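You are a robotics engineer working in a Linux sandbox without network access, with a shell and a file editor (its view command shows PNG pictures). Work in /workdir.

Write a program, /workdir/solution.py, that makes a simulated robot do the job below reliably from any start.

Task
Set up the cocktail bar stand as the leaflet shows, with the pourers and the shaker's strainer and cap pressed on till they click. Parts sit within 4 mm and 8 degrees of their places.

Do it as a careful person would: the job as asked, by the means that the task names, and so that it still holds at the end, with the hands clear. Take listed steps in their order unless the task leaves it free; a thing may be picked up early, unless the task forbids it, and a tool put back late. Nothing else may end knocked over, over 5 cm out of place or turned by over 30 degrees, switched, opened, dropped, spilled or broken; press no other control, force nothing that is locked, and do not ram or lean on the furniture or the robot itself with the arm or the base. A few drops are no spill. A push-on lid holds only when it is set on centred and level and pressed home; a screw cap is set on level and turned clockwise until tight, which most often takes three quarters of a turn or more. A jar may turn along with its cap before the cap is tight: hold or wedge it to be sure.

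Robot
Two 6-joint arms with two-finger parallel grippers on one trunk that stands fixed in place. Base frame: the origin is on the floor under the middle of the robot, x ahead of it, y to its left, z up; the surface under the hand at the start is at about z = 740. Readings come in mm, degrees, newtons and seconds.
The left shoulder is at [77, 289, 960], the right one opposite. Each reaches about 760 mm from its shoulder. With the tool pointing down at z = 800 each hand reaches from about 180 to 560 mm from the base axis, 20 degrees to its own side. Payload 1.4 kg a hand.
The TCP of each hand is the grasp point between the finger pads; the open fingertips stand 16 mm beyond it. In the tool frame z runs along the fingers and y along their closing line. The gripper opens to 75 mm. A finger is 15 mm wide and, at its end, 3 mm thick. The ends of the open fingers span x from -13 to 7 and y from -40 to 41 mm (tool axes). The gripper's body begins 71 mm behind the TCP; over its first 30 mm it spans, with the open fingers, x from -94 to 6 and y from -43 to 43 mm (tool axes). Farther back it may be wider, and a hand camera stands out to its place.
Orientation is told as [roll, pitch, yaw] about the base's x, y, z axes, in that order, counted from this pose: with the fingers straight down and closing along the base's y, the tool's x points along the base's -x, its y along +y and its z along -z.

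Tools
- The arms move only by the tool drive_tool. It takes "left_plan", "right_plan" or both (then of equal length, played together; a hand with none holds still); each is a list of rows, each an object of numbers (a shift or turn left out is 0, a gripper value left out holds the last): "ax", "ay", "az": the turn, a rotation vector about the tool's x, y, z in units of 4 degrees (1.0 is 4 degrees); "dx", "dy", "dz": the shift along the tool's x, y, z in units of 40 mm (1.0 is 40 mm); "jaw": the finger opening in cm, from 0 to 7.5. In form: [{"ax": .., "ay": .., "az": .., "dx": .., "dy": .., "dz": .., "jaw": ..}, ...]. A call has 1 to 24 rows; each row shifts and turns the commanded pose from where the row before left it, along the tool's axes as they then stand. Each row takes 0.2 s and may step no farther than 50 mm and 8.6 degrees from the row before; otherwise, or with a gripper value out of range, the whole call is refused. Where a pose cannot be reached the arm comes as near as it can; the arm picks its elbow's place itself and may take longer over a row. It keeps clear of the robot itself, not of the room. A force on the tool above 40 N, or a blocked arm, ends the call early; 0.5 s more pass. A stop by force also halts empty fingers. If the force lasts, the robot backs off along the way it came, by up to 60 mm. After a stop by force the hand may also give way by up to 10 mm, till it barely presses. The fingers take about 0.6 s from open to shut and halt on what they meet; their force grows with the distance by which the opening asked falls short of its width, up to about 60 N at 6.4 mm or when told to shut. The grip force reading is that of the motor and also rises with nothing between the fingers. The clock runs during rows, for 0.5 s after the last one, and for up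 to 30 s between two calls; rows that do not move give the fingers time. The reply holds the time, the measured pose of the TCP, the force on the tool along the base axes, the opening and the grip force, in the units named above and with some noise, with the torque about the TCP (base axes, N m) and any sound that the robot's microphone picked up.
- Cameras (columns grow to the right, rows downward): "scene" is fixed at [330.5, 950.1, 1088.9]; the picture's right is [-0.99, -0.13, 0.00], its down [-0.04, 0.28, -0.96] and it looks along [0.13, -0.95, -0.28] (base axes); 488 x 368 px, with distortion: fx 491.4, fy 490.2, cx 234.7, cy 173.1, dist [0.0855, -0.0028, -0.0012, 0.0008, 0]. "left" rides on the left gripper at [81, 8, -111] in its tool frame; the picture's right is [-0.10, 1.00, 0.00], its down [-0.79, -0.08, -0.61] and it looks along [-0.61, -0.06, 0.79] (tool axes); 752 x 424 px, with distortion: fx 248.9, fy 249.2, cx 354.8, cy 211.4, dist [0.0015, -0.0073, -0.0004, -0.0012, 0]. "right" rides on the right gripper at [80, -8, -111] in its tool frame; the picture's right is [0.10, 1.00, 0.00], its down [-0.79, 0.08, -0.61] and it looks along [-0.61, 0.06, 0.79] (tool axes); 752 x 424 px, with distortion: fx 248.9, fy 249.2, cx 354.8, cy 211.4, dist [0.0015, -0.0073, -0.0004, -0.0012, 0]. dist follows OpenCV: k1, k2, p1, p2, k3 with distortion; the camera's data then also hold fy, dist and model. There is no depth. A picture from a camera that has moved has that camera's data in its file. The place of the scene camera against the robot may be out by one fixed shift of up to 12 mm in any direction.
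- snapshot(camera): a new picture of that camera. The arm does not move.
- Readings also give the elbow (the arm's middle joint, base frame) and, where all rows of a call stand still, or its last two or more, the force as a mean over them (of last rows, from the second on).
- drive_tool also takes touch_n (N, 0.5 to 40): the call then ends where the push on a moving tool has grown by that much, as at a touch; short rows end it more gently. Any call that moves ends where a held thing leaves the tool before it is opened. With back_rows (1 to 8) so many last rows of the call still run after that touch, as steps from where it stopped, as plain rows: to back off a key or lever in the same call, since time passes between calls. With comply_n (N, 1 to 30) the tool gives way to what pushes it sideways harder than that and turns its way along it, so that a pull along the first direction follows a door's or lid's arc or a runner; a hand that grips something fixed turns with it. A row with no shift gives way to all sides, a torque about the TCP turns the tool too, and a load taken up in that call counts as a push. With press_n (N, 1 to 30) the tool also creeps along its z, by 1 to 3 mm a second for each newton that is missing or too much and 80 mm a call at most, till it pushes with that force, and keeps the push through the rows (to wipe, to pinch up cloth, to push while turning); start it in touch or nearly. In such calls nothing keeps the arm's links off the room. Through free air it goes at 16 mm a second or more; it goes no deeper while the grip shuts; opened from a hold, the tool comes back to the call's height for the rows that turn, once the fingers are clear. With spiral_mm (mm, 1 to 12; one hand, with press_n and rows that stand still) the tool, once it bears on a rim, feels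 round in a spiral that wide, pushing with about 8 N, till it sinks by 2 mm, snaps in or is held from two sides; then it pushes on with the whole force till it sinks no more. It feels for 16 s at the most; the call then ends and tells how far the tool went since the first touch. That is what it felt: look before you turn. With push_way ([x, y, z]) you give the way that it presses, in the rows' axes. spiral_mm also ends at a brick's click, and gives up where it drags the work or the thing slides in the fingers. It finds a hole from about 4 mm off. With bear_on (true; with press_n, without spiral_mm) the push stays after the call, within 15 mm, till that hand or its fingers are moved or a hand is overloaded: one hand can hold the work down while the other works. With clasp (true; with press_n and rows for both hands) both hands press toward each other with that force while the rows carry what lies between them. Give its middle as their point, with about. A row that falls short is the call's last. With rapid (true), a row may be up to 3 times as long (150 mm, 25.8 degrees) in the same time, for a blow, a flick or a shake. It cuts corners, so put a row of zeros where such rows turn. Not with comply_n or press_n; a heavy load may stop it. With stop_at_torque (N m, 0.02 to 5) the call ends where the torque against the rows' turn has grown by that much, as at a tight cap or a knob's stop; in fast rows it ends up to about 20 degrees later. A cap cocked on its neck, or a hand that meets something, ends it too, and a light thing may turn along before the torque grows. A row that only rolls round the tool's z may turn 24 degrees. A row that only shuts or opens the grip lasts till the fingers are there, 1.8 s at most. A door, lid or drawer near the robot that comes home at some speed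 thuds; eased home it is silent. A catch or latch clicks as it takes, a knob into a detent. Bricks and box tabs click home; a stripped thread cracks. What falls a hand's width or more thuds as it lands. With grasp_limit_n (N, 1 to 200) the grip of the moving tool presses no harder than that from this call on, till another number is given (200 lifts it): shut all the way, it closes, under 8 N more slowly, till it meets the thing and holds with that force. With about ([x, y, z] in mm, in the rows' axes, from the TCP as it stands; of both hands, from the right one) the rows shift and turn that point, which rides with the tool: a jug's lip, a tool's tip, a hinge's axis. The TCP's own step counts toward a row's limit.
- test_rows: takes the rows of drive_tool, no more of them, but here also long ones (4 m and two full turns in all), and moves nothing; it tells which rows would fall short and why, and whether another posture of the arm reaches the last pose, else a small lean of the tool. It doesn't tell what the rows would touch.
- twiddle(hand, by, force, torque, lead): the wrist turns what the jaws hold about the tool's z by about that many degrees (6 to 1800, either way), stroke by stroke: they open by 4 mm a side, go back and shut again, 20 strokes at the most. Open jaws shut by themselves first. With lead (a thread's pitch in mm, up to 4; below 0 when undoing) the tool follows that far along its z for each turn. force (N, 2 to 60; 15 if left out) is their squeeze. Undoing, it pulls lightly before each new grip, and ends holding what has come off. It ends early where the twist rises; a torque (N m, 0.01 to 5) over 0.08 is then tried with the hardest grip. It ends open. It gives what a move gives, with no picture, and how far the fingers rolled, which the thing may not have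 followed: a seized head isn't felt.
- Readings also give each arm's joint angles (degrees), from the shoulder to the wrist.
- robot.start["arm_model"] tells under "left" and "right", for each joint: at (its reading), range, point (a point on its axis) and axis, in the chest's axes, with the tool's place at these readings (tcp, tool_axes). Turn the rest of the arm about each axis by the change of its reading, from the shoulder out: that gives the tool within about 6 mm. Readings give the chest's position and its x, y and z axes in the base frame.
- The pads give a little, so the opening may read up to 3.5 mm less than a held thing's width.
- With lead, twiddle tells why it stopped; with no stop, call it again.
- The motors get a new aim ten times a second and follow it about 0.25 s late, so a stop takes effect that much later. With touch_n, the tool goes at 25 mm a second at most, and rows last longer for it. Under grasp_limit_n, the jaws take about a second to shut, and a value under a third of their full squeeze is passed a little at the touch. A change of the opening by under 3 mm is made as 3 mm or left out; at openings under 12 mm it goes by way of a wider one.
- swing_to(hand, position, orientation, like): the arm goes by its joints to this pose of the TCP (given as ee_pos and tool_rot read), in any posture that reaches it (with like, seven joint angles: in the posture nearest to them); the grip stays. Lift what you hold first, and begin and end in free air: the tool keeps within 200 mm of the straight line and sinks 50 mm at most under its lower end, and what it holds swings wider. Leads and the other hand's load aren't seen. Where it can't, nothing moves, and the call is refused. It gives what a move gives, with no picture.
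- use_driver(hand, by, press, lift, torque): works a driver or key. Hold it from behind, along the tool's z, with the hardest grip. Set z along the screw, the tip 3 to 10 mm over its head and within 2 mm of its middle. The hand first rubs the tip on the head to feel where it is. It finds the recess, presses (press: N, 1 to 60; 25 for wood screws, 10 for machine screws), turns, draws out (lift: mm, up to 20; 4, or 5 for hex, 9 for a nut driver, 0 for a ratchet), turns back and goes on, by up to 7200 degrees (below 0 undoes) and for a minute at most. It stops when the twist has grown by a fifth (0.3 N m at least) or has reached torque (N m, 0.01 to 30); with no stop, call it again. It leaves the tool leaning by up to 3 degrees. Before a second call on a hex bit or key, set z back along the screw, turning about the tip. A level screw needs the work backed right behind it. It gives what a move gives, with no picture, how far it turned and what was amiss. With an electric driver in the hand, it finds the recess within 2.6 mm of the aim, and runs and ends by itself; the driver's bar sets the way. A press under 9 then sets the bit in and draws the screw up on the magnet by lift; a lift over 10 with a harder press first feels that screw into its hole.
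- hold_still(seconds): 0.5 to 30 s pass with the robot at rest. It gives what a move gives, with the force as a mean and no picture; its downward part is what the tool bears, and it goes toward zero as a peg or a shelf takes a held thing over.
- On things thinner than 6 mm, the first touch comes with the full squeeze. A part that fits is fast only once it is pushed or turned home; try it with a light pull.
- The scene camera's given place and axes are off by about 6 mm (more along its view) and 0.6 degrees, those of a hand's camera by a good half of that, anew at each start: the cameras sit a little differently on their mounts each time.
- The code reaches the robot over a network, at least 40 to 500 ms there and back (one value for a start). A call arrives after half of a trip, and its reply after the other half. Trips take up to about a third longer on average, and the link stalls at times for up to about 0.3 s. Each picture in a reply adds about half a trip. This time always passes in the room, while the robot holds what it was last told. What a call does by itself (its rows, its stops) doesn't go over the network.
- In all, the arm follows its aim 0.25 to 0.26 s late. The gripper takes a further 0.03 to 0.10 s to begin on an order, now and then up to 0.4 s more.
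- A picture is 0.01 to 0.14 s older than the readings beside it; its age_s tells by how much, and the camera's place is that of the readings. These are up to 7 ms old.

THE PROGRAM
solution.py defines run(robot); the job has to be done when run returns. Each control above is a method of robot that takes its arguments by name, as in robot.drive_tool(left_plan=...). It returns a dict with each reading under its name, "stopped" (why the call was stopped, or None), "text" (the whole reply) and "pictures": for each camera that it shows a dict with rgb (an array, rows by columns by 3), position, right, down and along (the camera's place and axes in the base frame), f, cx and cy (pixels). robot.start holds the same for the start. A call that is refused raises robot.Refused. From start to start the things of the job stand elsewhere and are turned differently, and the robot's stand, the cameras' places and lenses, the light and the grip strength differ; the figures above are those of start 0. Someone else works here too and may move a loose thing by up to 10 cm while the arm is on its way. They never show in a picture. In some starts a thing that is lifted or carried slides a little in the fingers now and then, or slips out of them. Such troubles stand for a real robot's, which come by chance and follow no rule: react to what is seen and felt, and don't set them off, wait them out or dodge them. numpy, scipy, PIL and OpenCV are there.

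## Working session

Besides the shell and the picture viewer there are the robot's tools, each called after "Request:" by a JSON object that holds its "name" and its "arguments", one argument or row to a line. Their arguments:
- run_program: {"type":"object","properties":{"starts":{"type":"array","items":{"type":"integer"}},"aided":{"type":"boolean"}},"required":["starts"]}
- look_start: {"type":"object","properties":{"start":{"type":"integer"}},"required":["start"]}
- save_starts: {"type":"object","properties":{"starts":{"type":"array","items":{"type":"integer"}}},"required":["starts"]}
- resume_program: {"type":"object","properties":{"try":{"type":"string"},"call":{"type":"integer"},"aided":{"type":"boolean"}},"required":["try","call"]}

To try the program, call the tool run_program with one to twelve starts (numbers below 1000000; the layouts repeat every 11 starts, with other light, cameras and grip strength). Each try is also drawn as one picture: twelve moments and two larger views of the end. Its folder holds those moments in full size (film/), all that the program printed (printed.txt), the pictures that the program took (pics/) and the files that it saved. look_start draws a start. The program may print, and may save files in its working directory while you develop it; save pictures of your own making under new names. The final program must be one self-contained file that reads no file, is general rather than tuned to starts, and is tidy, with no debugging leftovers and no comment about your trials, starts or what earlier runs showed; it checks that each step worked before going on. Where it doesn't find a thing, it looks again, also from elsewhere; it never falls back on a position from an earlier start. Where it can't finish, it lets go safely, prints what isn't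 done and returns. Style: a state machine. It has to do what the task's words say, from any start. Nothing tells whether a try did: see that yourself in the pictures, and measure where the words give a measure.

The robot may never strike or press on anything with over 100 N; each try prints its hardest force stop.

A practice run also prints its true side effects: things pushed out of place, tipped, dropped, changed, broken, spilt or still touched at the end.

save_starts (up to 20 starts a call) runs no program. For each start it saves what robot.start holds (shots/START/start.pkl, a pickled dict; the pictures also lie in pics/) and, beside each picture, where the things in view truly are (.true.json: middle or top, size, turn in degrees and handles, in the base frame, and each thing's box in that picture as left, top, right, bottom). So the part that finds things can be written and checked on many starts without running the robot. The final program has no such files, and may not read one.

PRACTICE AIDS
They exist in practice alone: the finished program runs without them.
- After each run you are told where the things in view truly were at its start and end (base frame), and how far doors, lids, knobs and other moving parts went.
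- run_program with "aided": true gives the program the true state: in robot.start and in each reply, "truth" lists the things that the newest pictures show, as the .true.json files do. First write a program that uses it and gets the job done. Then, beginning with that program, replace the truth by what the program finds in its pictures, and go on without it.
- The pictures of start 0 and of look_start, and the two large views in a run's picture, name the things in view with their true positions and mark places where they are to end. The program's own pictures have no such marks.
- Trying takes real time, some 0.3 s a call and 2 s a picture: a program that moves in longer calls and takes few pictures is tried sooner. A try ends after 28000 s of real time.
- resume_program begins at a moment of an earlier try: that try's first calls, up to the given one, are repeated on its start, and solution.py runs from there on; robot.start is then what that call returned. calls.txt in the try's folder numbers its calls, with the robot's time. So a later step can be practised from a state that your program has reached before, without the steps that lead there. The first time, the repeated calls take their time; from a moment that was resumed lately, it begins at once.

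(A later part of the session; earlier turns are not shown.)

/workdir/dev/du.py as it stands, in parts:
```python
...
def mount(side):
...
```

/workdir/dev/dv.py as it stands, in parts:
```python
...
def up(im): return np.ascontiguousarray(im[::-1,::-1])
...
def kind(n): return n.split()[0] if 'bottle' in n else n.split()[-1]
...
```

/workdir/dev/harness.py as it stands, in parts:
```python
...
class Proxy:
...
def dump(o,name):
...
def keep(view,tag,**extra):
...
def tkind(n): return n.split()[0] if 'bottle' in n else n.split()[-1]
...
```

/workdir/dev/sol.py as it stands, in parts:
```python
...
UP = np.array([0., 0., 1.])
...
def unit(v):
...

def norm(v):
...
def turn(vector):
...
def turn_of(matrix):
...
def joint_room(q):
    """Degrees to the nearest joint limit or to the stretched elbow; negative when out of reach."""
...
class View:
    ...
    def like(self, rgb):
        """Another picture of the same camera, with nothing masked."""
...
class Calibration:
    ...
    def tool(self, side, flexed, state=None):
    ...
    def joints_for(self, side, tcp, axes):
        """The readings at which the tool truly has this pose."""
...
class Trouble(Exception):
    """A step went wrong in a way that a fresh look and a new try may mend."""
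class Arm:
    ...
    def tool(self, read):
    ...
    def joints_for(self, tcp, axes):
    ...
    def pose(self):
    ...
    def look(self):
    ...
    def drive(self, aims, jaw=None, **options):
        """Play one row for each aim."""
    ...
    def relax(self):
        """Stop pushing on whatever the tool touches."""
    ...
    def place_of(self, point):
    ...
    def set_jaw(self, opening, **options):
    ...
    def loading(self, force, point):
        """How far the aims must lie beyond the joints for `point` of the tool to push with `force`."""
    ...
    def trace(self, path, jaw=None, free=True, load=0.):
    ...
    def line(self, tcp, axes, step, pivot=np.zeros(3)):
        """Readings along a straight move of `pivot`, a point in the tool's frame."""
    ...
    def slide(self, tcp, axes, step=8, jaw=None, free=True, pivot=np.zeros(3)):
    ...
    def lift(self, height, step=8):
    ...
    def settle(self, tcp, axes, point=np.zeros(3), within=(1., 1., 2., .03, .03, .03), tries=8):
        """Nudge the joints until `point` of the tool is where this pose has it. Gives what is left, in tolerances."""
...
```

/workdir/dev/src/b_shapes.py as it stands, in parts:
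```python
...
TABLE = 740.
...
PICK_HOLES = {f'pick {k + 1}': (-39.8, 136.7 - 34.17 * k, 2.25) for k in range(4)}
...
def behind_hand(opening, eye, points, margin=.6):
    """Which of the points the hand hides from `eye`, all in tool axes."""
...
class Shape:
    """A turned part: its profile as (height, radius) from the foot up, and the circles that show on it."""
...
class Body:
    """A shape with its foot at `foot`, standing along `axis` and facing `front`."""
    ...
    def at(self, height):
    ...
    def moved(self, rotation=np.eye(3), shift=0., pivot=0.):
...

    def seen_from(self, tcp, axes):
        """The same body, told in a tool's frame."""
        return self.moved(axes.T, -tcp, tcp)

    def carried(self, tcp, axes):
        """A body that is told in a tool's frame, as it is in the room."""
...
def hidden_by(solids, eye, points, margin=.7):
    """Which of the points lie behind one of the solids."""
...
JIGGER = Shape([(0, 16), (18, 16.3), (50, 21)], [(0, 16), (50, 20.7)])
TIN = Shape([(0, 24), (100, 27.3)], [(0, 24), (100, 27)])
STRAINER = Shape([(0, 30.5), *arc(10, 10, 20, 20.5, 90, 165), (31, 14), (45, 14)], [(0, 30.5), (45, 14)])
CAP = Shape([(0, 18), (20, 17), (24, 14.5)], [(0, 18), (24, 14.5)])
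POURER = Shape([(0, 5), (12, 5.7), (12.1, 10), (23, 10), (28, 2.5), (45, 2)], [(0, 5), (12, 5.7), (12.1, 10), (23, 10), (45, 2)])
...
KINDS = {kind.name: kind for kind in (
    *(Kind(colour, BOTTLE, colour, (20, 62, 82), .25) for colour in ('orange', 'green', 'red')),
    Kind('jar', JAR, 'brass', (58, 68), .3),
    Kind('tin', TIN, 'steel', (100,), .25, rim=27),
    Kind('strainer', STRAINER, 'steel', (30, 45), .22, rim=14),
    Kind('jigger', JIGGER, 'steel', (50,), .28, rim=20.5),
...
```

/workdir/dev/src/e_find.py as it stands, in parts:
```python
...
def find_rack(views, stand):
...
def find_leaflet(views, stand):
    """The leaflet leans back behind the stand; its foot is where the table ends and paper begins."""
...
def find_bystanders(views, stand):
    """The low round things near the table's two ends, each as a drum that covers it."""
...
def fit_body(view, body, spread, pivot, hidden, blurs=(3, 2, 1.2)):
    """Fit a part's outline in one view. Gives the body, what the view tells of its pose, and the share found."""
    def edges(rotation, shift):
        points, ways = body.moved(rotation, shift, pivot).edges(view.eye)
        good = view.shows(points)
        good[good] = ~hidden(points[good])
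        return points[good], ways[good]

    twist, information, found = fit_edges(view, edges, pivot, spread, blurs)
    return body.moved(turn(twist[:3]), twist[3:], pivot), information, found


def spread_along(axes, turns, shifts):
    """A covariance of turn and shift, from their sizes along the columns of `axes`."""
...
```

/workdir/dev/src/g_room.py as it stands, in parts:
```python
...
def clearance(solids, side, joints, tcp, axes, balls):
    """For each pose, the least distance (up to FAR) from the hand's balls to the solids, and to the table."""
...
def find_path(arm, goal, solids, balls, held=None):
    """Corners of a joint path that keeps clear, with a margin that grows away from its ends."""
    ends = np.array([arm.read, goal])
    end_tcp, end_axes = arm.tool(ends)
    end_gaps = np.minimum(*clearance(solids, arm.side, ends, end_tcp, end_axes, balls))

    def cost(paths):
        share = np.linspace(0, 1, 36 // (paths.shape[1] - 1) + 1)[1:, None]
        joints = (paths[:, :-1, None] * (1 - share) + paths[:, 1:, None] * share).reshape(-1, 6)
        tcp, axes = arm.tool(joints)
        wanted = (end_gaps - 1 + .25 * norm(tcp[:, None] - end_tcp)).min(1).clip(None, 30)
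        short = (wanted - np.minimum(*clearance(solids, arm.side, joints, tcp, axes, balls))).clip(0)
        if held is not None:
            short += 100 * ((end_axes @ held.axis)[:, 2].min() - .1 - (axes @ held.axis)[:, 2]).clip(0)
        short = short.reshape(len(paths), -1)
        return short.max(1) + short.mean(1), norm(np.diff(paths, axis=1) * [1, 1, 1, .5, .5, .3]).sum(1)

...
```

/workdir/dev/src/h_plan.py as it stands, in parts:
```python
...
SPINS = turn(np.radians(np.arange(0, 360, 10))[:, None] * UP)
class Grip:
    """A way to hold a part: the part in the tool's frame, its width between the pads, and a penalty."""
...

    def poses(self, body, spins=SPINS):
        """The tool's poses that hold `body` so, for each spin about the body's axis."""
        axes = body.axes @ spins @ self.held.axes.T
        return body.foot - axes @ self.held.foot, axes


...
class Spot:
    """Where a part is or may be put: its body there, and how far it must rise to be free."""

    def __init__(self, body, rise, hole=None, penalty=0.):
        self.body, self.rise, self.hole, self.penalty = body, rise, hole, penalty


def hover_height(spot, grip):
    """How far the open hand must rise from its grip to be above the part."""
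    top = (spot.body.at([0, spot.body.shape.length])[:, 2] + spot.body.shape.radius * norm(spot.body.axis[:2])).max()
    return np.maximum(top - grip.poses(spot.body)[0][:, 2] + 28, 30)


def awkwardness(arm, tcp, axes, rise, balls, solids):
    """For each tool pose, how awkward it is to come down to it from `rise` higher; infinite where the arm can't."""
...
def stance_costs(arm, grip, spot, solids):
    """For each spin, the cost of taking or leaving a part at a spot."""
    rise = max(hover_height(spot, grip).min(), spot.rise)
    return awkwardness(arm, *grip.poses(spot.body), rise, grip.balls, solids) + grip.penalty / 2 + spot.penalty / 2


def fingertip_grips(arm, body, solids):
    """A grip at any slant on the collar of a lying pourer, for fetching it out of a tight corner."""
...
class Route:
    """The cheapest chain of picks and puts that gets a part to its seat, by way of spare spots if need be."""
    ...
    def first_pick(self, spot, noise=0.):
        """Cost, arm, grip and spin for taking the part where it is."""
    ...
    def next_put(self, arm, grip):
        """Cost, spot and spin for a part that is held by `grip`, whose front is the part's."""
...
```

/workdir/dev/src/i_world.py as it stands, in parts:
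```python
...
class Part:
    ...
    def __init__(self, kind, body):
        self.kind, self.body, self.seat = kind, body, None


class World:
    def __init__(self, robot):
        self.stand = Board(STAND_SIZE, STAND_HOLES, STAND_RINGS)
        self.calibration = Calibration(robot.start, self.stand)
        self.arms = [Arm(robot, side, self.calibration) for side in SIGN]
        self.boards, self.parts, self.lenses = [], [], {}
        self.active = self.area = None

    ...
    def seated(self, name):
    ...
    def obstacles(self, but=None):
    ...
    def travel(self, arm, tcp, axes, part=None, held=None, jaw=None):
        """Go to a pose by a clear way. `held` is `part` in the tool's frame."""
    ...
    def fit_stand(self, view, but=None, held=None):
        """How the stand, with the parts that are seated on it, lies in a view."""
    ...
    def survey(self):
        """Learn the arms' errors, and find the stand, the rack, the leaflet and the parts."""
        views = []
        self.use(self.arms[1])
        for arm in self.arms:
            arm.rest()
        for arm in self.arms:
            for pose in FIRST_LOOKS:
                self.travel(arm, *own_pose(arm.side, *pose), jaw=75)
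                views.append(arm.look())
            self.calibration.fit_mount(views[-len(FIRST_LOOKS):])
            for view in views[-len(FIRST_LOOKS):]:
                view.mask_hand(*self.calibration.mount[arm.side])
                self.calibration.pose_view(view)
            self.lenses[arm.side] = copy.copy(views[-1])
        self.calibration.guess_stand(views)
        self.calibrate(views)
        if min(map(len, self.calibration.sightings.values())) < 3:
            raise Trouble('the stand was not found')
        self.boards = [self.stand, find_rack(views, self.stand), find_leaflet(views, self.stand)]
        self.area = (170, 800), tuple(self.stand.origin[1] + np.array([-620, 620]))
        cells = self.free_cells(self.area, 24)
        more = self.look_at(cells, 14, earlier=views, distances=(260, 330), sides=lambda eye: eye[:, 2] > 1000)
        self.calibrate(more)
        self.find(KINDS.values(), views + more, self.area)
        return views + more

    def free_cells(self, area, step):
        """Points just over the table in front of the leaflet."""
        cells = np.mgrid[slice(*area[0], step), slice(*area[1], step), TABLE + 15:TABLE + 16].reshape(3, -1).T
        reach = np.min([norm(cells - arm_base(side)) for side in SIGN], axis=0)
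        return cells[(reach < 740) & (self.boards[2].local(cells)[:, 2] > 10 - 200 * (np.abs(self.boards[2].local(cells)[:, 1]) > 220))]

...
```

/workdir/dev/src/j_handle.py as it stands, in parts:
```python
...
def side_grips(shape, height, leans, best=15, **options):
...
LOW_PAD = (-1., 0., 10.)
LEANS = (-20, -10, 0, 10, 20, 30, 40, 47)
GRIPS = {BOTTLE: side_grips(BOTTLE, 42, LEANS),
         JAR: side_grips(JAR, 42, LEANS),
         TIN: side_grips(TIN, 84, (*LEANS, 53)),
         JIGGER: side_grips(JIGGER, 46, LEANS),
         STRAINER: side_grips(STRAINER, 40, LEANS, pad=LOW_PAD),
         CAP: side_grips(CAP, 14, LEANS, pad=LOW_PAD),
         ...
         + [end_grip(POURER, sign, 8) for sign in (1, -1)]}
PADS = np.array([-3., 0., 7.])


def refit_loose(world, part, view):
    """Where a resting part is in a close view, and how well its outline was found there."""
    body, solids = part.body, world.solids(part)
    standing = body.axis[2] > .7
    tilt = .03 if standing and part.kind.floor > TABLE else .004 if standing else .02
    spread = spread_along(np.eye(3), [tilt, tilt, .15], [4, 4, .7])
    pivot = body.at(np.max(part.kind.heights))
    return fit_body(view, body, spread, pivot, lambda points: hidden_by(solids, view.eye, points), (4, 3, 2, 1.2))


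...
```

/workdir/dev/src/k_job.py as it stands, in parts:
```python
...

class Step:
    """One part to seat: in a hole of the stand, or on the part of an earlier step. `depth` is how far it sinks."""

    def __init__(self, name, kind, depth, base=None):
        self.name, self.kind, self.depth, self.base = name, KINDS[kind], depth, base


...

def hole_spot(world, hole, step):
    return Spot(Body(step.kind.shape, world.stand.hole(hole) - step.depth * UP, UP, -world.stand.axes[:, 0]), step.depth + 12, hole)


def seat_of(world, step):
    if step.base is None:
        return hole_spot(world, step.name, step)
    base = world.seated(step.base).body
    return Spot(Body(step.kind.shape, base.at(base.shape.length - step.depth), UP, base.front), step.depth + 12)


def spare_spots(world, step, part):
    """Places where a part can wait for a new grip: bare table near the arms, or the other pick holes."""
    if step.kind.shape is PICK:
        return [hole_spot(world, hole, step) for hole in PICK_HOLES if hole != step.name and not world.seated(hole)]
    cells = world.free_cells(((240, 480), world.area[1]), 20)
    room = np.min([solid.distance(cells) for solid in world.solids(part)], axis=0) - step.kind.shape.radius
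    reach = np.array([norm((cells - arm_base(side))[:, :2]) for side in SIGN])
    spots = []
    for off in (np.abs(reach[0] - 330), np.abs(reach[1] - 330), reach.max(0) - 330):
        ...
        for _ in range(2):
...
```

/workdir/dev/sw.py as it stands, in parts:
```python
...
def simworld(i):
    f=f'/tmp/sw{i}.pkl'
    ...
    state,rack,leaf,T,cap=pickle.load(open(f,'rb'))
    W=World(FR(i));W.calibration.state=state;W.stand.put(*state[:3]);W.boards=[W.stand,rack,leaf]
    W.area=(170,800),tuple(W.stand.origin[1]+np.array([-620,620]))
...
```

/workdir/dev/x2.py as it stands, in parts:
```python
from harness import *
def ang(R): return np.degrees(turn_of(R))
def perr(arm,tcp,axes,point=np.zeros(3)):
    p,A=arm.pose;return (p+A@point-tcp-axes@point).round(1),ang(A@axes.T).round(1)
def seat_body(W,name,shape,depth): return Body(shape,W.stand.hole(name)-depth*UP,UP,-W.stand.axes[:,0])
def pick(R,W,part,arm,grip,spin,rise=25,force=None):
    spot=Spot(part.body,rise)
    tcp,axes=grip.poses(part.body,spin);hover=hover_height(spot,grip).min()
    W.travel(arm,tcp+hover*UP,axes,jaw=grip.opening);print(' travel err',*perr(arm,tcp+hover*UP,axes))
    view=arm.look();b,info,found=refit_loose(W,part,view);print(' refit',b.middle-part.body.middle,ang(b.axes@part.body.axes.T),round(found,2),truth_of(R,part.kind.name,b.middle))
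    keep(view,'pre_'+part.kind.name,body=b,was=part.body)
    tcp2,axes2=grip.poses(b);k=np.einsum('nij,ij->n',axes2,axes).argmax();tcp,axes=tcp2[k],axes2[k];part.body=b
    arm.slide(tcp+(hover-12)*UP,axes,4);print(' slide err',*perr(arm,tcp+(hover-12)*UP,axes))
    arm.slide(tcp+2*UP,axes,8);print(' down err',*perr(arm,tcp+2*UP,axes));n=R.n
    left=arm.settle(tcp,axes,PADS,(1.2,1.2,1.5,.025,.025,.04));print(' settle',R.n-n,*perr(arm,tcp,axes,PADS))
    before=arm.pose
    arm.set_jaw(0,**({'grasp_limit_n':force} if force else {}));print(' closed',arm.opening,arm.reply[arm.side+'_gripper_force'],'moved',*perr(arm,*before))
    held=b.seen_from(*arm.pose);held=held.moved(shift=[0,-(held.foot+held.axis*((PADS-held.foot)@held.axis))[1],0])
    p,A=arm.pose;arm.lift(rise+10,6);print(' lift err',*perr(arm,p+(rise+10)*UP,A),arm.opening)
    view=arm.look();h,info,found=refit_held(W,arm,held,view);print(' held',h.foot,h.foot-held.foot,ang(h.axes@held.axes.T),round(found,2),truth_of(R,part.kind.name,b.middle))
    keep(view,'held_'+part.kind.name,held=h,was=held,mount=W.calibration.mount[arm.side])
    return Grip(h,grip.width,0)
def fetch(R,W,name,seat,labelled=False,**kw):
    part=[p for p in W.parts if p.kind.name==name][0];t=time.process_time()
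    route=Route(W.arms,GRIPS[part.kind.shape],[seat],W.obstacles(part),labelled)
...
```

View /workdir/v/a.jpg

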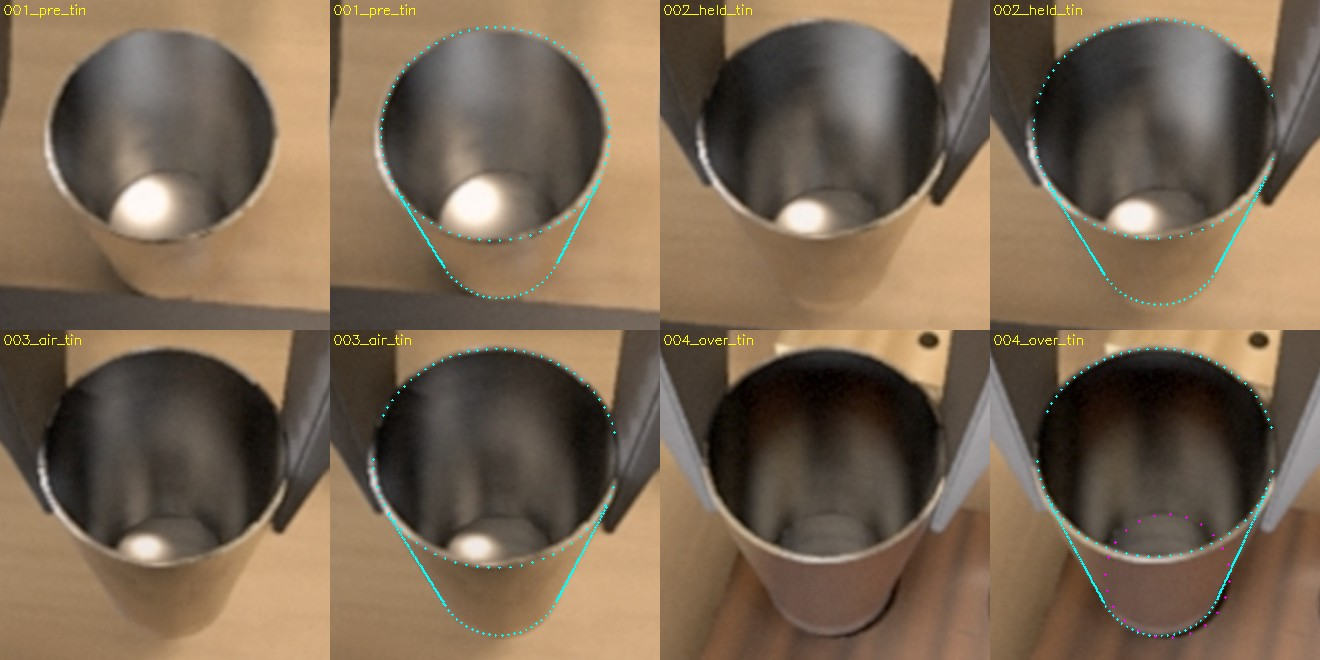

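```bash
cd /workdir/dev; python3 - <<'E'
p='src/b_shapes.py';s=open(p).read()
s=s.replace("[(0, 24), (100, 27)])","[(0, 24), (100, 26.5)])")
s=s.replace('''    def seen_from(self''','''    def twisted(self, twist, pivot):
        return self.moved(turn(twist[:3]), twist[3:], pivot)

    def seen_from(self''')
open(p,'w').write(s)
p='src/e_find.py';s=open(p).read()
s=s.replace("return body.moved(turn(twist[:3]), twist[3:], pivot), information, found","return body.twisted(twist, pivot), information, found")
open(p,'w').write(s)
p='src/i_world.py';s=open(p).read()
s=s.replace('''        self.kind, self.body, self.seat = kind, body, None
''','''        self.kind, self.body, self.seat, self.clicked = kind, body, None, False
''')
s=s.replace("self.boards, self.parts, self.lenses = [], [], {}\n        self.active = self.area = None","self.fixtures, self.parts, self.lenses = [], [], {}\n        self.rack = self.leaflet = self.active = self.area = None")
s=s.replace("        self.boards = [self.stand, find_rack(views, self.stand), find_leaflet(views, self.stand)]\n","        self.rack, self.leaflet = find_rack(views, self.stand), find_leaflet(views, self.stand)\n        self.fixtures = [self.stand, self.rack, self.leaflet, *find_bystanders(views, self.stand)]\n")
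s=s.replace("self.boards[2]","self.leaflet").replace("self.boards","self.fixtures")
open(p,'w').write(s)
s=open('sw.py').read()
s=s.replace("W.boards=[W.stand,rack,leaf]","W.rack,W.leaflet=rack,leaf;W.fixtures=[W.stand,rack,leaf]+[Body(Shape([(0,r),(30,r)]),W.stand.origin+[x,y,-30]) for x,y,r in ((91,-531,52),(101,518,60))]")
open('sw.py','w').write(s)

p='src/g_room.py';s=open(p).read()
s=s.replace('''    end_gaps = np.minimum(*clearance(solids, arm.side, ends, end_tcp, end_axes, balls))
''','''    end_gaps, end_heights = clearance(solids, arm.side, ends, end_tcp, end_axes, balls)
''')
s=s.replace('''        wanted = (end_gaps - 1 + .25 * norm(tcp[:, None] - end_tcp)).min(1).clip(None, 30)
        short = (wanted - np.minimum(*clearance(solids, arm.side, joints, tcp, axes, balls))).clip(0)
''','''        gaps, heights = clearance(solids, arm.side, joints, tcp, axes, balls)
        away = tcp[:, None] - end_tcp
        short = ((end_gaps - 1 + .25 * norm(away)).min(1).clip(None, 30) - gaps).clip(0)
        # Away from its ends a path also clears a part that may have been moved since it was seen.
        short += .4 * ((end_heights - 2 + .8 * norm(away[..., :2])).min(1).clip(None, 115) - heights).clip(0)
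''')
open(p,'w').write(s)

p='src/j_handle.py';s=open(p).read()
a=s.index('def refit_loose')
s=s[:a]+'''def refit_loose(world, part, view, loose=1.):
    """Where a resting part is in a close view, and how well its outline was found there."""
    body, solids = part.body, world.solids(part)
    standing = body.axis[2] > .7
    tilt = .03 if standing and body.shape.profile[0, 1] < 6 else .004 if standing else .02
    spread = spread_along(np.eye(3), [tilt, tilt, .15], [4 * loose, 4 * loose, .7])
    pivot = body.at(np.max(part.kind.heights))
    body, _, found = fit_body(view, body, spread, pivot, lambda points: hidden_by(solids, view.eye, points), (4, 3, 2, 1.2))
    return body, found


def refit_held(arm, held, view, loose=1.):
    """Where a part sits in the hand, in the tool's frame."""
    view = view.like(view.rgb)
    view.eye, view.axes = arm.calibration.mount[arm.side]
    spread = spread_along(np.eye(3), loose * np.array([.01, .03 if held.shape.radius > 9 else .005, .02]), loose * np.array([1.5, .5, 1.5]))
    held, _, found = fit_body(view, held, spread, PADS, lambda points: behind_hand(view.opening, view.eye, points), (3, 2, 1.2))
    return held, found


def nearest_pose(grip, body, axes):
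    """Of the poses that hold `body` by this grip, the one that is turned least from `axes`."""
    spin = body.axes.T @ axes @ grip.held.axes
    return grip.poses(body, turn(np.arctan2(spin[1, 0] - spin[0, 1], spin[0, 0] + spin[1, 1]) * UP))


def find_place(world, part, spot, held, view):
    """The body that the held part will be at its spot, where this view shows that."""
    body = spot.body
    if spot.hole or spot.base:
        twist, _, found = world.fit_stand(view, part, held)
        say('    stand', body.twisted(twist, world.stand.origin).foot - body.foot, round(found, 2))  #dbg
        twist = twist * (found > .3)
        body = body.moved(shift=body.twisted(twist, world.stand.origin).foot - body.foot)
    if spot.base:
        base = spot.base.body.moved(shift=body.foot - spot.body.foot)
        others = [held.carried(*world.calibration.tool(view.side, view.joints))]
        others += [solid for solid in world.solids(part) if solid is not spot.base.body]
        top = base.at(base.shape.length)
        seen, _, found = fit_body(view, base, spread_along(np.eye(3), [.005] * 3, [1.2, 1.2, .5]), top,
                                  lambda points: hidden_by(others, view.eye, points), (2, 1.2))
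        say('    base', seen.at(base.shape.length) - top, round(found, 2))  #dbg
        keep(view, 'base_' + part.kind.name, body=seen)  #dbg
        body = body.moved(shift=(seen.at(base.shape.length) - top) * (found > .2))
    return body


def entry_path(arm, held, axes, mouth, entry, way):
    """Readings and pushes that lower a foot's leading edge past a rim, draw it against the wall and right it."""
    high = 3 + held.shape.profile[0, 1] * np.sin(entry.tilt)
    rows = np.cumsum([0, 3, 2, 5, 5, 2] if entry.tilt else [0, 2, 1, 1, 1, 1])
    keys = [(-entry.short, high, entry.tilt, 0), (-entry.short, 0, entry.tilt, 0), (-entry.short, -1, entry.tilt, 1),
            (entry.drag, -2, entry.tilt, 1), (entry.drag, -4, 0, 1), (0, -6, 0, 1)]
    ahead, height, tilt, push = (np.interp(np.arange(rows[-1] + 1), rows, key)[:, None] for key in np.array(keys).T)
    axes = turn(tilt * np.cross(UP, way)) @ axes
    return mouth + ahead * way + height * UP - axes @ held.foot, axes, entry.push * push
'''
open(p,'w').write(s)

p='src/h_plan.py';s=open(p).read()
s=s.replace('''    """Where a part is or may be put: its body there, and how far it must rise to be free."""

    def __init__(self, body, rise, hole=None, penalty=0.):
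        self.body, self.rise, self.hole, self.penalty = body, rise, hole, penalty
''','''    """Where a part is or may be put: its body there, how far it must rise to be free, and what takes it up."""

    def __init__(self, body, rise, hole=None, base=None):
        self.body, self.rise, self.hole, self.base = body, rise, hole, base
''').replace(" + grip.penalty / 2 + spot.penalty / 2"," + grip.penalty / 2")
s=s.replace('''    def poses(self, body, spins=SPINS):''','''    def holding(self, held):
        """The same grip, with the part as it has come to sit in it."""
        return Grip(held, self.width, 0., (self.opening - self.width) / 2)

    def poses(self, body, spins=SPINS):''')
open(p,'w').write(s)

p='src/k_job.py';s=open(p).read()
a=s.index('class Step');b=s.index('def hole_spot')
s=s[:a]+'''class Entry:
    """How a foot goes past a rim: tilted, set down `short` of the middle, pushed lightly and drawn on by `drag`."""

    def __init__(self, tilt, short, drag, push):
        self.tilt, self.short, self.drag, self.push = np.radians(tilt), short, drag, push


WELL, COVER, CORK, PIN = Entry(8, 3, 8, 4), Entry(8, -3, -8, 3), Entry(0, 0, 0, 1), Entry(0, 0, 0, 0)


class Step:
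    """One part to seat: in a hole of the stand, or on the part of an earlier step. `depth` is how far it sinks."""

    def __init__(self, name, kind, entry, depth, base=None, squeeze=200):
        self.name, self.kind, self.entry, self.depth, self.base, self.squeeze = name, KINDS[kind], entry, depth, base, squeeze


STEPS = [*(Step(colour, colour, WELL, 14) for colour in ('orange', 'green', 'red')),
         *(Step(f'{colour} pourer', 'pourer', CORK, 12, colour) for colour in ('orange', 'green', 'red')),
         Step('tin', 'tin', WELL, 14), Step('strainer', 'strainer', COVER, 10, 'tin'), Step('cap', 'cap', COVER, 12, 'strainer'),
         Step('jigger', 'jigger', WELL, 10), Step('jar', 'jar', WELL, 14),
         Step('stirrer', 'stirrer', PIN, 20), Step('muddler', 'muddler', WELL, 20),
         *(Step(hole, 'pick', PIN, 20) for hole in PICK_HOLES)]


'''+s[b:]
s=s.replace('''    base = world.seated(step.base).body
    return Spot(Body(step.kind.shape, base.at(base.shape.length - step.depth), UP, base.front), step.depth + 12)
''','''    base = world.seated(step.base)
    return Spot(Body(step.kind.shape, base.body.at(base.body.shape.length - step.depth)), step.depth + 12, base=base)


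def present_spot(part):
    return Spot(part.body, 32 if part.body.axis[2] > .7 and part.body.foot[2] > TABLE + 2 else 15)
''')
s=s.replace("cells = world.free_cells(((240, 480), world.area[1]), 20)","x, y, _ = world.stand.origin\n    cells = world.free_cells(((max(x - 250, 240), 480), (y - 480, y + 480)), 20)")
open(p,'w').write(s)
E
cat > src/l_machine.py <<'E'


class Job:
    """The state machine. Each state is a method that does one thing, checks it, and names the next state."""

    def __init__(self, robot):
        self.world = World(robot)
        self.steps = list(STEPS)
        self.step = self.part = self.route = self.arm = self.grip = self.spot = self.axes = self.place = None
        self.attempts = 0

    def survey(self):
        self.world.survey()
        return self.choose

    def is_done(self, step):
        part = self.world.seated(step.name)
        return part is not None and (part.clicked or step.base is None)

    def choose(self):
        world = self.world
        self.step = step = next((step for step in self.steps if not self.is_done(step)), None)
        if step is None:
            return None
        self.part = world.seated(step.name)
        if self.part:
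            return self.regrip
        return self.plan

    def plan(self):
        world, step, shape = self.world, self.step, self.step.kind.shape
        seat, plans = seat_of(world, step), []
        for part in world.parts:
            if part.kind is step.kind and not part.seat:
                route = Route(world.arms, GRIPS[shape], [seat], world.obstacles(part), shape.labelled)
                plans.append((*route.first_pick(present_spot(part)), route, part))
        for *_, part in sorted(plans, key=lambda plan: plan[0]):
            if min(plan[0] for plan in plans) > 14:
                solids, grips = world.obstacles(part), list(GRIPS[shape])
                if step.kind.lies:
                    grips += [grip for arm in world.arms for grip in fingertip_grips(arm, part.body, solids)]
                route = Route(world.arms, grips, [seat, *spare_spots(world, step, part)], solids, shape.labelled)
                plans.append((*route.first_pick(present_spot(part)), route, part))
        cost, self.arm, self.grip, spin, self.route, self.part = min(plans, key=lambda plan: plan[0])
        say(step.name, 'cost', round(cost, 1), self.arm.side, 'axis', self.grip.held.axis, 'at', self.part.body.middle)  #dbg
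        if not np.isfinite(cost):
            raise Trouble('no way to bring the part to its seat')
        self.axes = self.grip.poses(self.part.body, spin)[1]
        return self.take

    def regrip(self):
        world, part = self.world, self.part
        route = Route(world.arms, PRESSING_GRIPS[part.kind.shape], [seat_of(world, self.step)], world.obstacles(part), False)
        cost, self.arm, self.grip, spin = route.first_pick(Spot(part.body, 0))
        say('  regrip cost', round(cost, 1), self.arm.side, 'axis', self.grip.held.axis)  #dbg
        self.axes = self.grip.poses(part.body, spin)[1]
        return self.take

    def take(self):
        world, arm, part, grip = self.world, self.arm, self.part, self.grip
        spot = present_spot(part)
        hover = hover_height(spot, grip, self.axes)
        tcp, axes = nearest_pose(grip, part.body, self.axes)
        world.travel(arm, tcp + hover * UP, axes, jaw=grip.opening)
        view = arm.look()
        body, found = refit_loose(world, part, view)
        say('  refit', body.middle - part.body.middle, ang(body.axes @ part.body.axes.T), round(found, 2), truth(part.kind, body))  #dbg
        keep(view, 'pre_' + part.kind.name, body=body, was=part.body)  #dbg
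        part.body = body
        tcp, axes = nearest_pose(grip, body, axes)
        arm.slide(tcp + (hover - 12) * UP, axes, 4)
        arm.slide(tcp + 2 * UP, axes, 6, free=False)
        arm.settle(tcp, axes, PADS, (1.2, 1.2, 1.5, .025, .025, .04), 4)
        say('  at grip', *perr(arm, tcp, axes, PADS))  #dbg
        arm.set_jaw(0, grasp_limit_n=self.step.squeeze)
        say('  closed', arm.opening, grip.width)  #dbg
        if abs(arm.opening - grip.width) > 6:
            raise Trouble('the fingers did not close on the part')
        held = body.seen_from(*arm.pose)
        self.grip = grip.holding(held.moved(shift=[0, -held.at((PADS - held.foot) @ held.axis)[1] * (abs(held.axis[1]) < .9), 0]))
        if part.seat:
            return self.press
        arm.lift(spot.rise + 5, 5)
        self.look_in_hand('held')
        return self.carry

    def look_in_hand(self, tag):
        view = self.arm.look()
        held, found = refit_held(self.arm, self.grip.held, view)
        say('  ', tag, held.foot - self.grip.held.foot, ang(held.axes @ self.grip.held.axes.T), round(found, 2), truth(self.part.kind, held.carried(*self.arm.pose)))  #dbg
        keep(view, tag + '_' + self.part.kind.name, held=held, was=self.grip.held, mount=self.arm.calibration.mount[self.arm.side])  #dbg
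        self.grip = self.grip.holding(held)
        return view

    def carry(self):
        world, arm = self.world, self.arm
        cost, self.spot, spin = self.route.next_put(arm, self.grip)
        say('  put cost', round(cost, 1), self.spot.hole, self.spot.body.foot)  #dbg
        if not np.isfinite(cost):
            raise Trouble('no spot for the part in this grip')
        tcp, self.axes = self.grip.poses(self.spot.body, spin)
        world.travel(arm, tcp + self.spot.rise * UP, self.axes, self.part, self.grip.held)
        self.attempts = 0
        return self.insert if self.spot.hole or self.spot.base else self.set_down

    def sight_place(self, tag):
        view = self.look_in_hand(tag)
        self.place = find_place(self.world, self.part, self.spot, self.grip.held, view)
        if self.step.kind.shape.labelled:
            self.axes = self.grip.poses(self.place, nearest_spin(self.grip, self.place, self.axes))[1]
        else:
            self.axes = nearest_pose(self.grip, self.place, self.axes)[1]

    def insert(self):
        arm, step = self.arm, self.step
        self.attempts += 1
        if self.attempts > 5:
            raise Trouble('the part does not go in')
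        self.sight_place('over')
        held, mouth = self.grip.held, self.place.at(step.depth)
        way = unit(self.axes[:, 0] * [1, 1, 0])
        paths = [entry_path(arm, held, self.axes, mouth, step.entry, sign * way) for sign in (1, -1)]
        tcp, axes, pushes = max(paths, key=lambda path: min(joint_room(arm.joints_for(*path[:2])).min(), 8))
        arm.slide(tcp[0], axes[0], 4, pivot=held.foot)
        arm.settle(tcp[0], axes[0], held.foot, (1., 1., 2., .03, .03, .05) if step.entry.tilt else (.7, .7, 1.5, .04, .04, .08), 3 if step.entry.tilt else 8)
        say('  start', *perr(arm, tcp[0], axes[0], held.foot))  #dbg
        arm.trace(arm.joints_for(tcp[1:], axes[1:]), free=False, load=pushes[1:] * arm.loading(-UP, held.foot))
        self.sight_place('try')
        foot = arm.place_of(self.grip.held.foot) - self.place.at(step.depth)
        say('  end', foot, 'clicks', arm.clicks, arm.reply[arm.side + '_contact_force'])  #dbg
        if foot[2] < -3.5:
            return self.lower
        arm.relax()
        arm.lift(10 - foot[2], 4)
        return self.insert

    def lower(self):
        arm, held = self.arm, self.grip.held
        tcp = self.place.foot - self.axes @ held.foot
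        arm.trace(arm.line(tcp - 4 * UP, self.axes, 3, held.foot), free=False, load=arm.loading(-self.step.entry.push * UP, held.foot))
        self.sight_place('down')
        say('  down', arm.place_of(self.grip.held.foot) - self.place.at(self.step.depth), arm.reply[arm.side + '_contact_force'])  #dbg
        if self.spot is self.route.spots[0]:
            self.part.seat = self.step.name
        self.part.body = self.spot.body
        return self.press if self.spot.base and self.grip.held.axis[2] < -.7 else self.release

    def press(self):
        arm, clicks = self.arm, self.arm.clicks
        point = self.grip.held.foot
        start, load = arm.read, arm.loading(-UP, point)
        for force in (6, 12, 18, 24, 30):
            arm.drive([arm.read + arm.trail[:, 0] + share * force * load for share in (.9, 1, 1)])
            say('  press', force, arm.place_of(point) - self.part.body.foot, arm.reply[arm.side + '_contact_force'], arm.clicks)  #dbg
            if arm.clicks > clicks:
                break
        self.part.clicked = True
        return self.release

    def set_down(self):
        arm = self.arm
        self.look_in_hand('over')
        tcp, axes = nearest_pose(self.grip, self.spot.body, self.axes)
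        arm.slide(tcp + 4 * UP, axes, 4)
        arm.slide(tcp - 2 * UP, axes, 2, free=False)
        self.part.body = self.grip.held.carried(*arm.pose)
        say('  set down', self.part.body.foot - self.spot.body.foot, self.part.body.axis)  #dbg
        return self.release

    def release(self):
        arm, part = self.arm, self.part
        arm.relax()
        arm.set_jaw(self.grip.opening)
        arm.lift(hover_height(Spot(part.body, 0), self.grip, arm.pose[1]), 6)
        view = arm.look()
        body, found = refit_loose(self.world, part, view, .5)
        say('  left', body.foot - part.body.foot, ang(body.axes @ part.body.axes.T), round(found, 2), truth(part.kind, body))  #dbg
        keep(view, 'left_' + part.kind.name, body=body, was=part.body)  #dbg
        if not part.seat:
            part.body = body
        return self.choose
E
python3 - <<'E'
p='/workdir/dev/src/h_plan.py';s=open(p).read()
s=s.replace('''def hover_height(spot, grip):
    """How far the open hand must rise from its grip to be above the part."""
    top = (spot.body.at([0, spot.body.shape.length])[:, 2] + spot.body.shape.radius * norm(spot.body.axis[:2])).max()
    return np.maximum(top - grip.poses(spot.body)[0][:, 2] + 28, 30)
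''','''def hover_height(spot, grip, axes):
    """How far the open hand must rise from its grip to be above the part."""
    top = (spot.body.at([0, spot.body.shape.length])[:, 2] + spot.body.shape.radius * norm(spot.body.axis[:2])).max()
    return np.maximum(top - (spot.body.foot - axes @ grip.held.foot)[..., 2] + 28, 30)
''').replace('''    rise = max(hover_height(spot, grip).min(), spot.rise)
    return awkwardness(arm, *grip.poses(spot.body), rise, grip.balls, solids)''','''    tcp, axes = grip.poses(spot.body)
    rise = np.maximum(hover_height(spot, grip, axes), spot.rise)[:, None]
    return awkwardness(arm, tcp, axes, rise, grip.balls, solids)''')
open(p,'w').write(s)
p='/workdir/dev/src/j_handle.py';s=open(p).read()
s=s.replace('''def nearest_pose(grip, body, axes):
    """Of the poses that hold `body` by this grip, the one that is turned least from `axes`."""
    spin = body.axes.T @ axes @ grip.held.axes
    return grip.poses(body, turn(np.arctan2(spin[1, 0] - spin[0, 1], spin[0, 0] + spin[1, 1]) * UP))
''','''def nearest_pose(grip, body, axes, step=1e-6):
    """Of the poses that hold `body` by this grip, in spins of `step`, the one that is turned least from `axes`."""
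    spin = body.axes.T @ axes @ grip.held.axes
    return grip.poses(body, turn(round(np.arctan2(spin[1, 0] - spin[0, 1], spin[0, 0] + spin[1, 1]) / step) * step * UP))
''').replace("PADS = np","PRESSING_GRIPS = {POURER: side_grips(POURER, 19, LEANS[2:-1], pad=LOW_PAD), STRAINER: GRIPS[STRAINER][2:-1], CAP: GRIPS[CAP][2:-1]}\nPADS = np")
open(p,'w').write(s)
p='/workdir/dev/src/l_machine.py';s=open(p).read()
s=s.replace('''        if self.step.kind.shape.labelled:
            self.axes = self.grip.poses(self.place, nearest_spin(self.grip, self.place, self.axes))[1]
        else:
            self.axes = nearest_pose(self.grip, self.place, self.axes)[1]
''','''        self.axes = nearest_pose(self.grip, self.place, self.axes, 2 * np.pi if self.place.shape.labelled else 1e-6)[1]
''')
open(p,'w').write(s)
p='/workdir/dev/harness.py';s=open(p).read()
s+='''
def ang(R): return np.degrees(turn_of(R))
def perr(arm,tcp,axes,point=np.zeros(3)):
    p,A=arm.pose;return (p+A@point-tcp-axes@point).round(1),ang(A@axes.T).round(1)
def truth(kind,body):
    L=[t for t in truth.R.last_truth or [] if tkind(t['name'])==kind.name]
    if not L: return ''
    t=min(L,key=lambda t:norm(np.array(t['centre'])-body.middle));return f"T{(np.array(t['centre'])-body.middle).round().astype(int).tolist()} z{t['foot_top_z']} tilt{t['tilt']} yaw{t['yaw']}"
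def say(*a): print(*a)
for _k in ('ang','perr','truth','say','keep'): setattr(sol,_k,globals()[_k])
class Pk(Pk):
    def persistent_id(s,o):
        if isinstance(o,Step): return 'T'+o.name
        return super().persistent_id(o)
def undump(name,robot=None):
    u=pickle.Unpickler(open(name,'rb'));u.persistent_load=lambda i: robot if i=='robot' else KINDS[i[1:]] if i[0]=='K' else next(s for s in STEPS if s.name==i[1:]) if i[0]=='T' else KINDS[i[1:]].shape
    return u.load()
def proxy(robot): truth.R=Proxy(robot);return truth.R
def resume(R,run,n):
    R.n,(job,state)=undump(f'/workdir/runs/{run}/cps/{n}.pkl',R);return job,getattr(job,state)
def mark(R,job,state):
    os.makedirs('cps',exist_ok=True);dump((R.n,(job,state.__name__)),f'cps/{R.n}.pkl');print(f'[{R.n} {R.clock:.0f}s] {state.__name__}')
'''
open(p,'w').write(s)
E
cat > x7.py <<'E'
from harness import *
def run(robot):
    R=proxy(robot);job=Job(R);state=job.survey
    while state:
        if state.__name__ not in('choose',): mark(R,job,state)
        try: state=state()
        except Trouble as e:
            print('TROUBLE',e);arm=job.arm;arm.relax();arm.set_jaw(min(arm.opening+16,75));arm.lift(60)
            job.steps=[s for s in job.steps if s is not job.step and not (s.base and s.base==job.step.name)]
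            if job.step.name=='tin': job.steps=[s for s in job.steps if s.name!='cap']
            job.part.seat='lost';state=job.choose
E
./use.sh x7
```

```text
(no output)
```

Request:
{"name": "run_program", "arguments": {
  "starts": [1],
  "aided": true
}}

```text
start 1: the program ran to its end; ended at 1080 s after 869 calls; force stops 0; side effects: none; picture: runs/024_start1/film.png
truly, at the start (base frame, mm): orange bitters bottle middle [596.0, 350.0, 787.0], turned -60.0 degrees; green bitters bottle middle [374.0, 217.0, 787.0], turned 161.0 degrees; red bitters bottle middle [352.0, 320.0, 787.0], turned 128.0 degrees; olive pick middle [455.0, -387.0, 789.0], turned -94.0 degrees; olive pick middle [451.0, -431.0, 789.0], turned -94.0 degrees; olive pick middle [521.0, -240.0, 789.0], turned -95.0 degrees; olive pick middle [515.0, -285.0, 789.0], turned -94.0 degrees; steel stirrer middle [514.0, -347.0, 819.0], turned -94.0 degrees; wooden muddler middle [506.0, -414.0, 815.0], turned -94.0 degrees; olive jar middle [516.0, 254.0, 774.0], turned 45.0 degrees; steel jigger middle [330.0, 135.0, 765.0], turned 160.0 degrees; shaker tin middle [267.0, -246.0, 790.0], turned -172.0 degrees; brass pourer middle [578.0, -320.0, 750.0], turned 100.0 degrees; brass pourer middle [335.0, -60.0, 750.0], turned -72.0 degrees; brass pourer middle [400.0, -304.0, 750.0], turned -77.0 degrees; shaker strainer middle [233.0, -419.0, 762.0], turned 171.0 degrees
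truly, at the end (base frame, mm): orange bitters bottle middle [484.0, 123.0, 803.0], turned -89.0 degrees; green bitters bottle middle [485.0, 59.0, 803.0], turned -90.0 degrees; red bitters bottle middle [485.0, -6.0, 803.0], turned -74.0 degrees; olive pick middle [426.0, 122.0, 777.0], turned -33.0 degrees; olive pick middle [409.0, 34.0, 817.0], turned -34.0 degrees; olive pick middle [385.0, 203.0, 745.0], turned -68.0 degrees; olive pick middle [300.0, 145.0, 745.0], turned 82.0 degrees; steel stirrer middle [475.0, -93.0, 775.0], turned 97.0 degrees; wooden muddler middle [446.0, -12.0, 784.0], turned 49.0 degrees; olive jar middle [410.0, -24.0, 792.0], turned 44.0 degrees; steel jigger middle [407.0, -126.0, 785.0], turned 118.0 degrees; shaker tin middle [483.0, -119.0, 808.0], turned -134.0 degrees; brass pourer middle [541.0, 78.0, 750.0], turned 173.0 degrees; brass pourer middle [291.0, -1.0, 750.0], turned -156.0 degrees; brass pourer middle [485.0, -6.0, 861.0], turned -78.0 degrees; shaker strainer middle [483.0, -119.0, 871.0], turned 169.0 degrees
6.0, 867.0] tilt3 yaw-48.0
    stand [-1.6 -0.5 -0.3] 0.3
  start [ 0.9  1.6 -1.3] [ 0.3  0.2 -0.9]
   try [-0.1 -1.2 -0.2] [ 0.4  0.  -0.7] 0.18 T[10, 4, 1] z[771.0, 863.0] tilt4 yaw-48.0
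    stand [-1.7  0.5  0.1] 0.28
  end [ 0.9 -0.5  1. ] clicks 0 [1.9, 2.7, 8.2]
[794 1001s] insert
TROUBLE the part does not go in
[797 1005s] plan
pick 4 cost 2.2 right axis [-0.3 -0.  -0.9] at [ 438.  -435.6  789.2]
[797 1005s] take
  refit [-2.4 -0.7  0. ] [0.3 0.2 0. ] 0.36 T[15, 5, 0] z[744.0, 835.0] tilt2 yaw-95.0
  at grip [-1.   0.5 -1. ] [0.4 0.6 0.2]
  closed 13.0 14.0
   held [-0.4  0.2 -0.7] [-0.1 -0.   0.1] 0.26 T[16, 5, 0] z[782.0, 874.0] tilt2 yaw-95.0
[809 1020s] carry
  put cost 1.0 pick 4 [401.2  31.1 750. ]
[811 1028s] insert
   over [ 0.1  0.8 -0.3] [-0.3  0.   0.4] 0.35 T[11, 5, 1] z[792.0, 884.0] tilt4 yaw-35.0
    stand [-1.4  0.8 -0.1] 0.31
  start [ 0.1 -0.2 -1.2] [ 0.5  0.2 -1.3]
   try [-0.2  0.2  0.1] [-0.1 -0.   0.1] 0.33 T[11, 5, 0] z[772.0, 863.0] tilt3 yaw-35.0
    stand [-1.6  0.4 -0. ] 0.3
  end [ 1.7 -0.   1.5] clicks 0 [0.2, -0.1, 5.8]
[825 1041s] insert
   over [0.  0.2 0.1] [-0.1 -0.   0.1] 0.38 T[11, 4, 2] z[778.0, 869.0] tilt3 yaw-35.0
    stand [-2.5  0.4 -0.9] 0.32
  start [-0.1  0.3 -0.8] [ 0.4  0.4 -2.2]
   try [-0.1  0.   0.2] [-0. -0.  0.] 0.37 T[10, 4, 0] z[772.0, 863.0] tilt3 yaw-35.0
    stand [-2.1  0.8  0.2] 0.31
  end [1.7 0.  1.2] clicks 0 [1.7, 1.3, 7.7]
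[834 1049s] insert
   over [-0.  -0.1  0.1] [ 0.1 -0.  -0.1] 0.39 T[11, 5, 1] z[777.0, 869.0] tilt3 yaw-35.0
    stand [-2.4  0.8 -0.2] 0.3
  start [ 0.   0.5 -0.6] [ 0.4  0.3 -1.6]
   try [-0.1  0.   0. ] [ 0. -0. -0.] 0.36 T[10, 4, 0] z[772.0, 863.0] tilt3 yaw-35.0
    stand [-2.   1.   0.2] 0.31
  end [1.6 0.  1.1] clicks 0 [0.4, 1.3, 7.3]
[843 1056s] insert
   over [ 0.2 -0.1 -0.1] [-0.  0.  0.] 0.42 T[11, 5, 2] z[777.0, 868.0] tilt2 yaw-35.0
    stand [-2.8  0.5 -0.7] 0.31
  start [-0.2  0.1 -1. ] [ 0.3  0.4 -1.9]
   try [-0.1  0.  -0. ] [ 0. -0. -0.] 0.37 T[11, 4, 0] z[772.0, 863.0] tilt3 yaw-35.0
    stand [-2.2  0.9  0.2] 0.29
  end [-1.   1.   1.3] clicks 0 [1.3, 0.8, 7.9]
[854 1066s] insert
   over [0.  0.1 0.1] [-0. -0.  0.] 0.39 T[11, 5, 1] z[778.0, 869.0] tilt3 yaw-35.0
    stand [-1.7 -0.1 -0.4] 0.32
  start [ 0.1  0.  -1.3] [ 0.   0.2 -0.3]
   try [-0.   0.1 -0. ] [-0.1 -0.   0.1] 0.34 T[11, 4, 0] z[772.0, 863.0] tilt3 yaw-34.0
    stand [-2.4  0.7  0.2] 0.3
  end [0.2 0.6 1.1] clicks 0 [0.8, 1.5, 9.2]
[866 1076s] insert
TROUBLE the part does not go in
```

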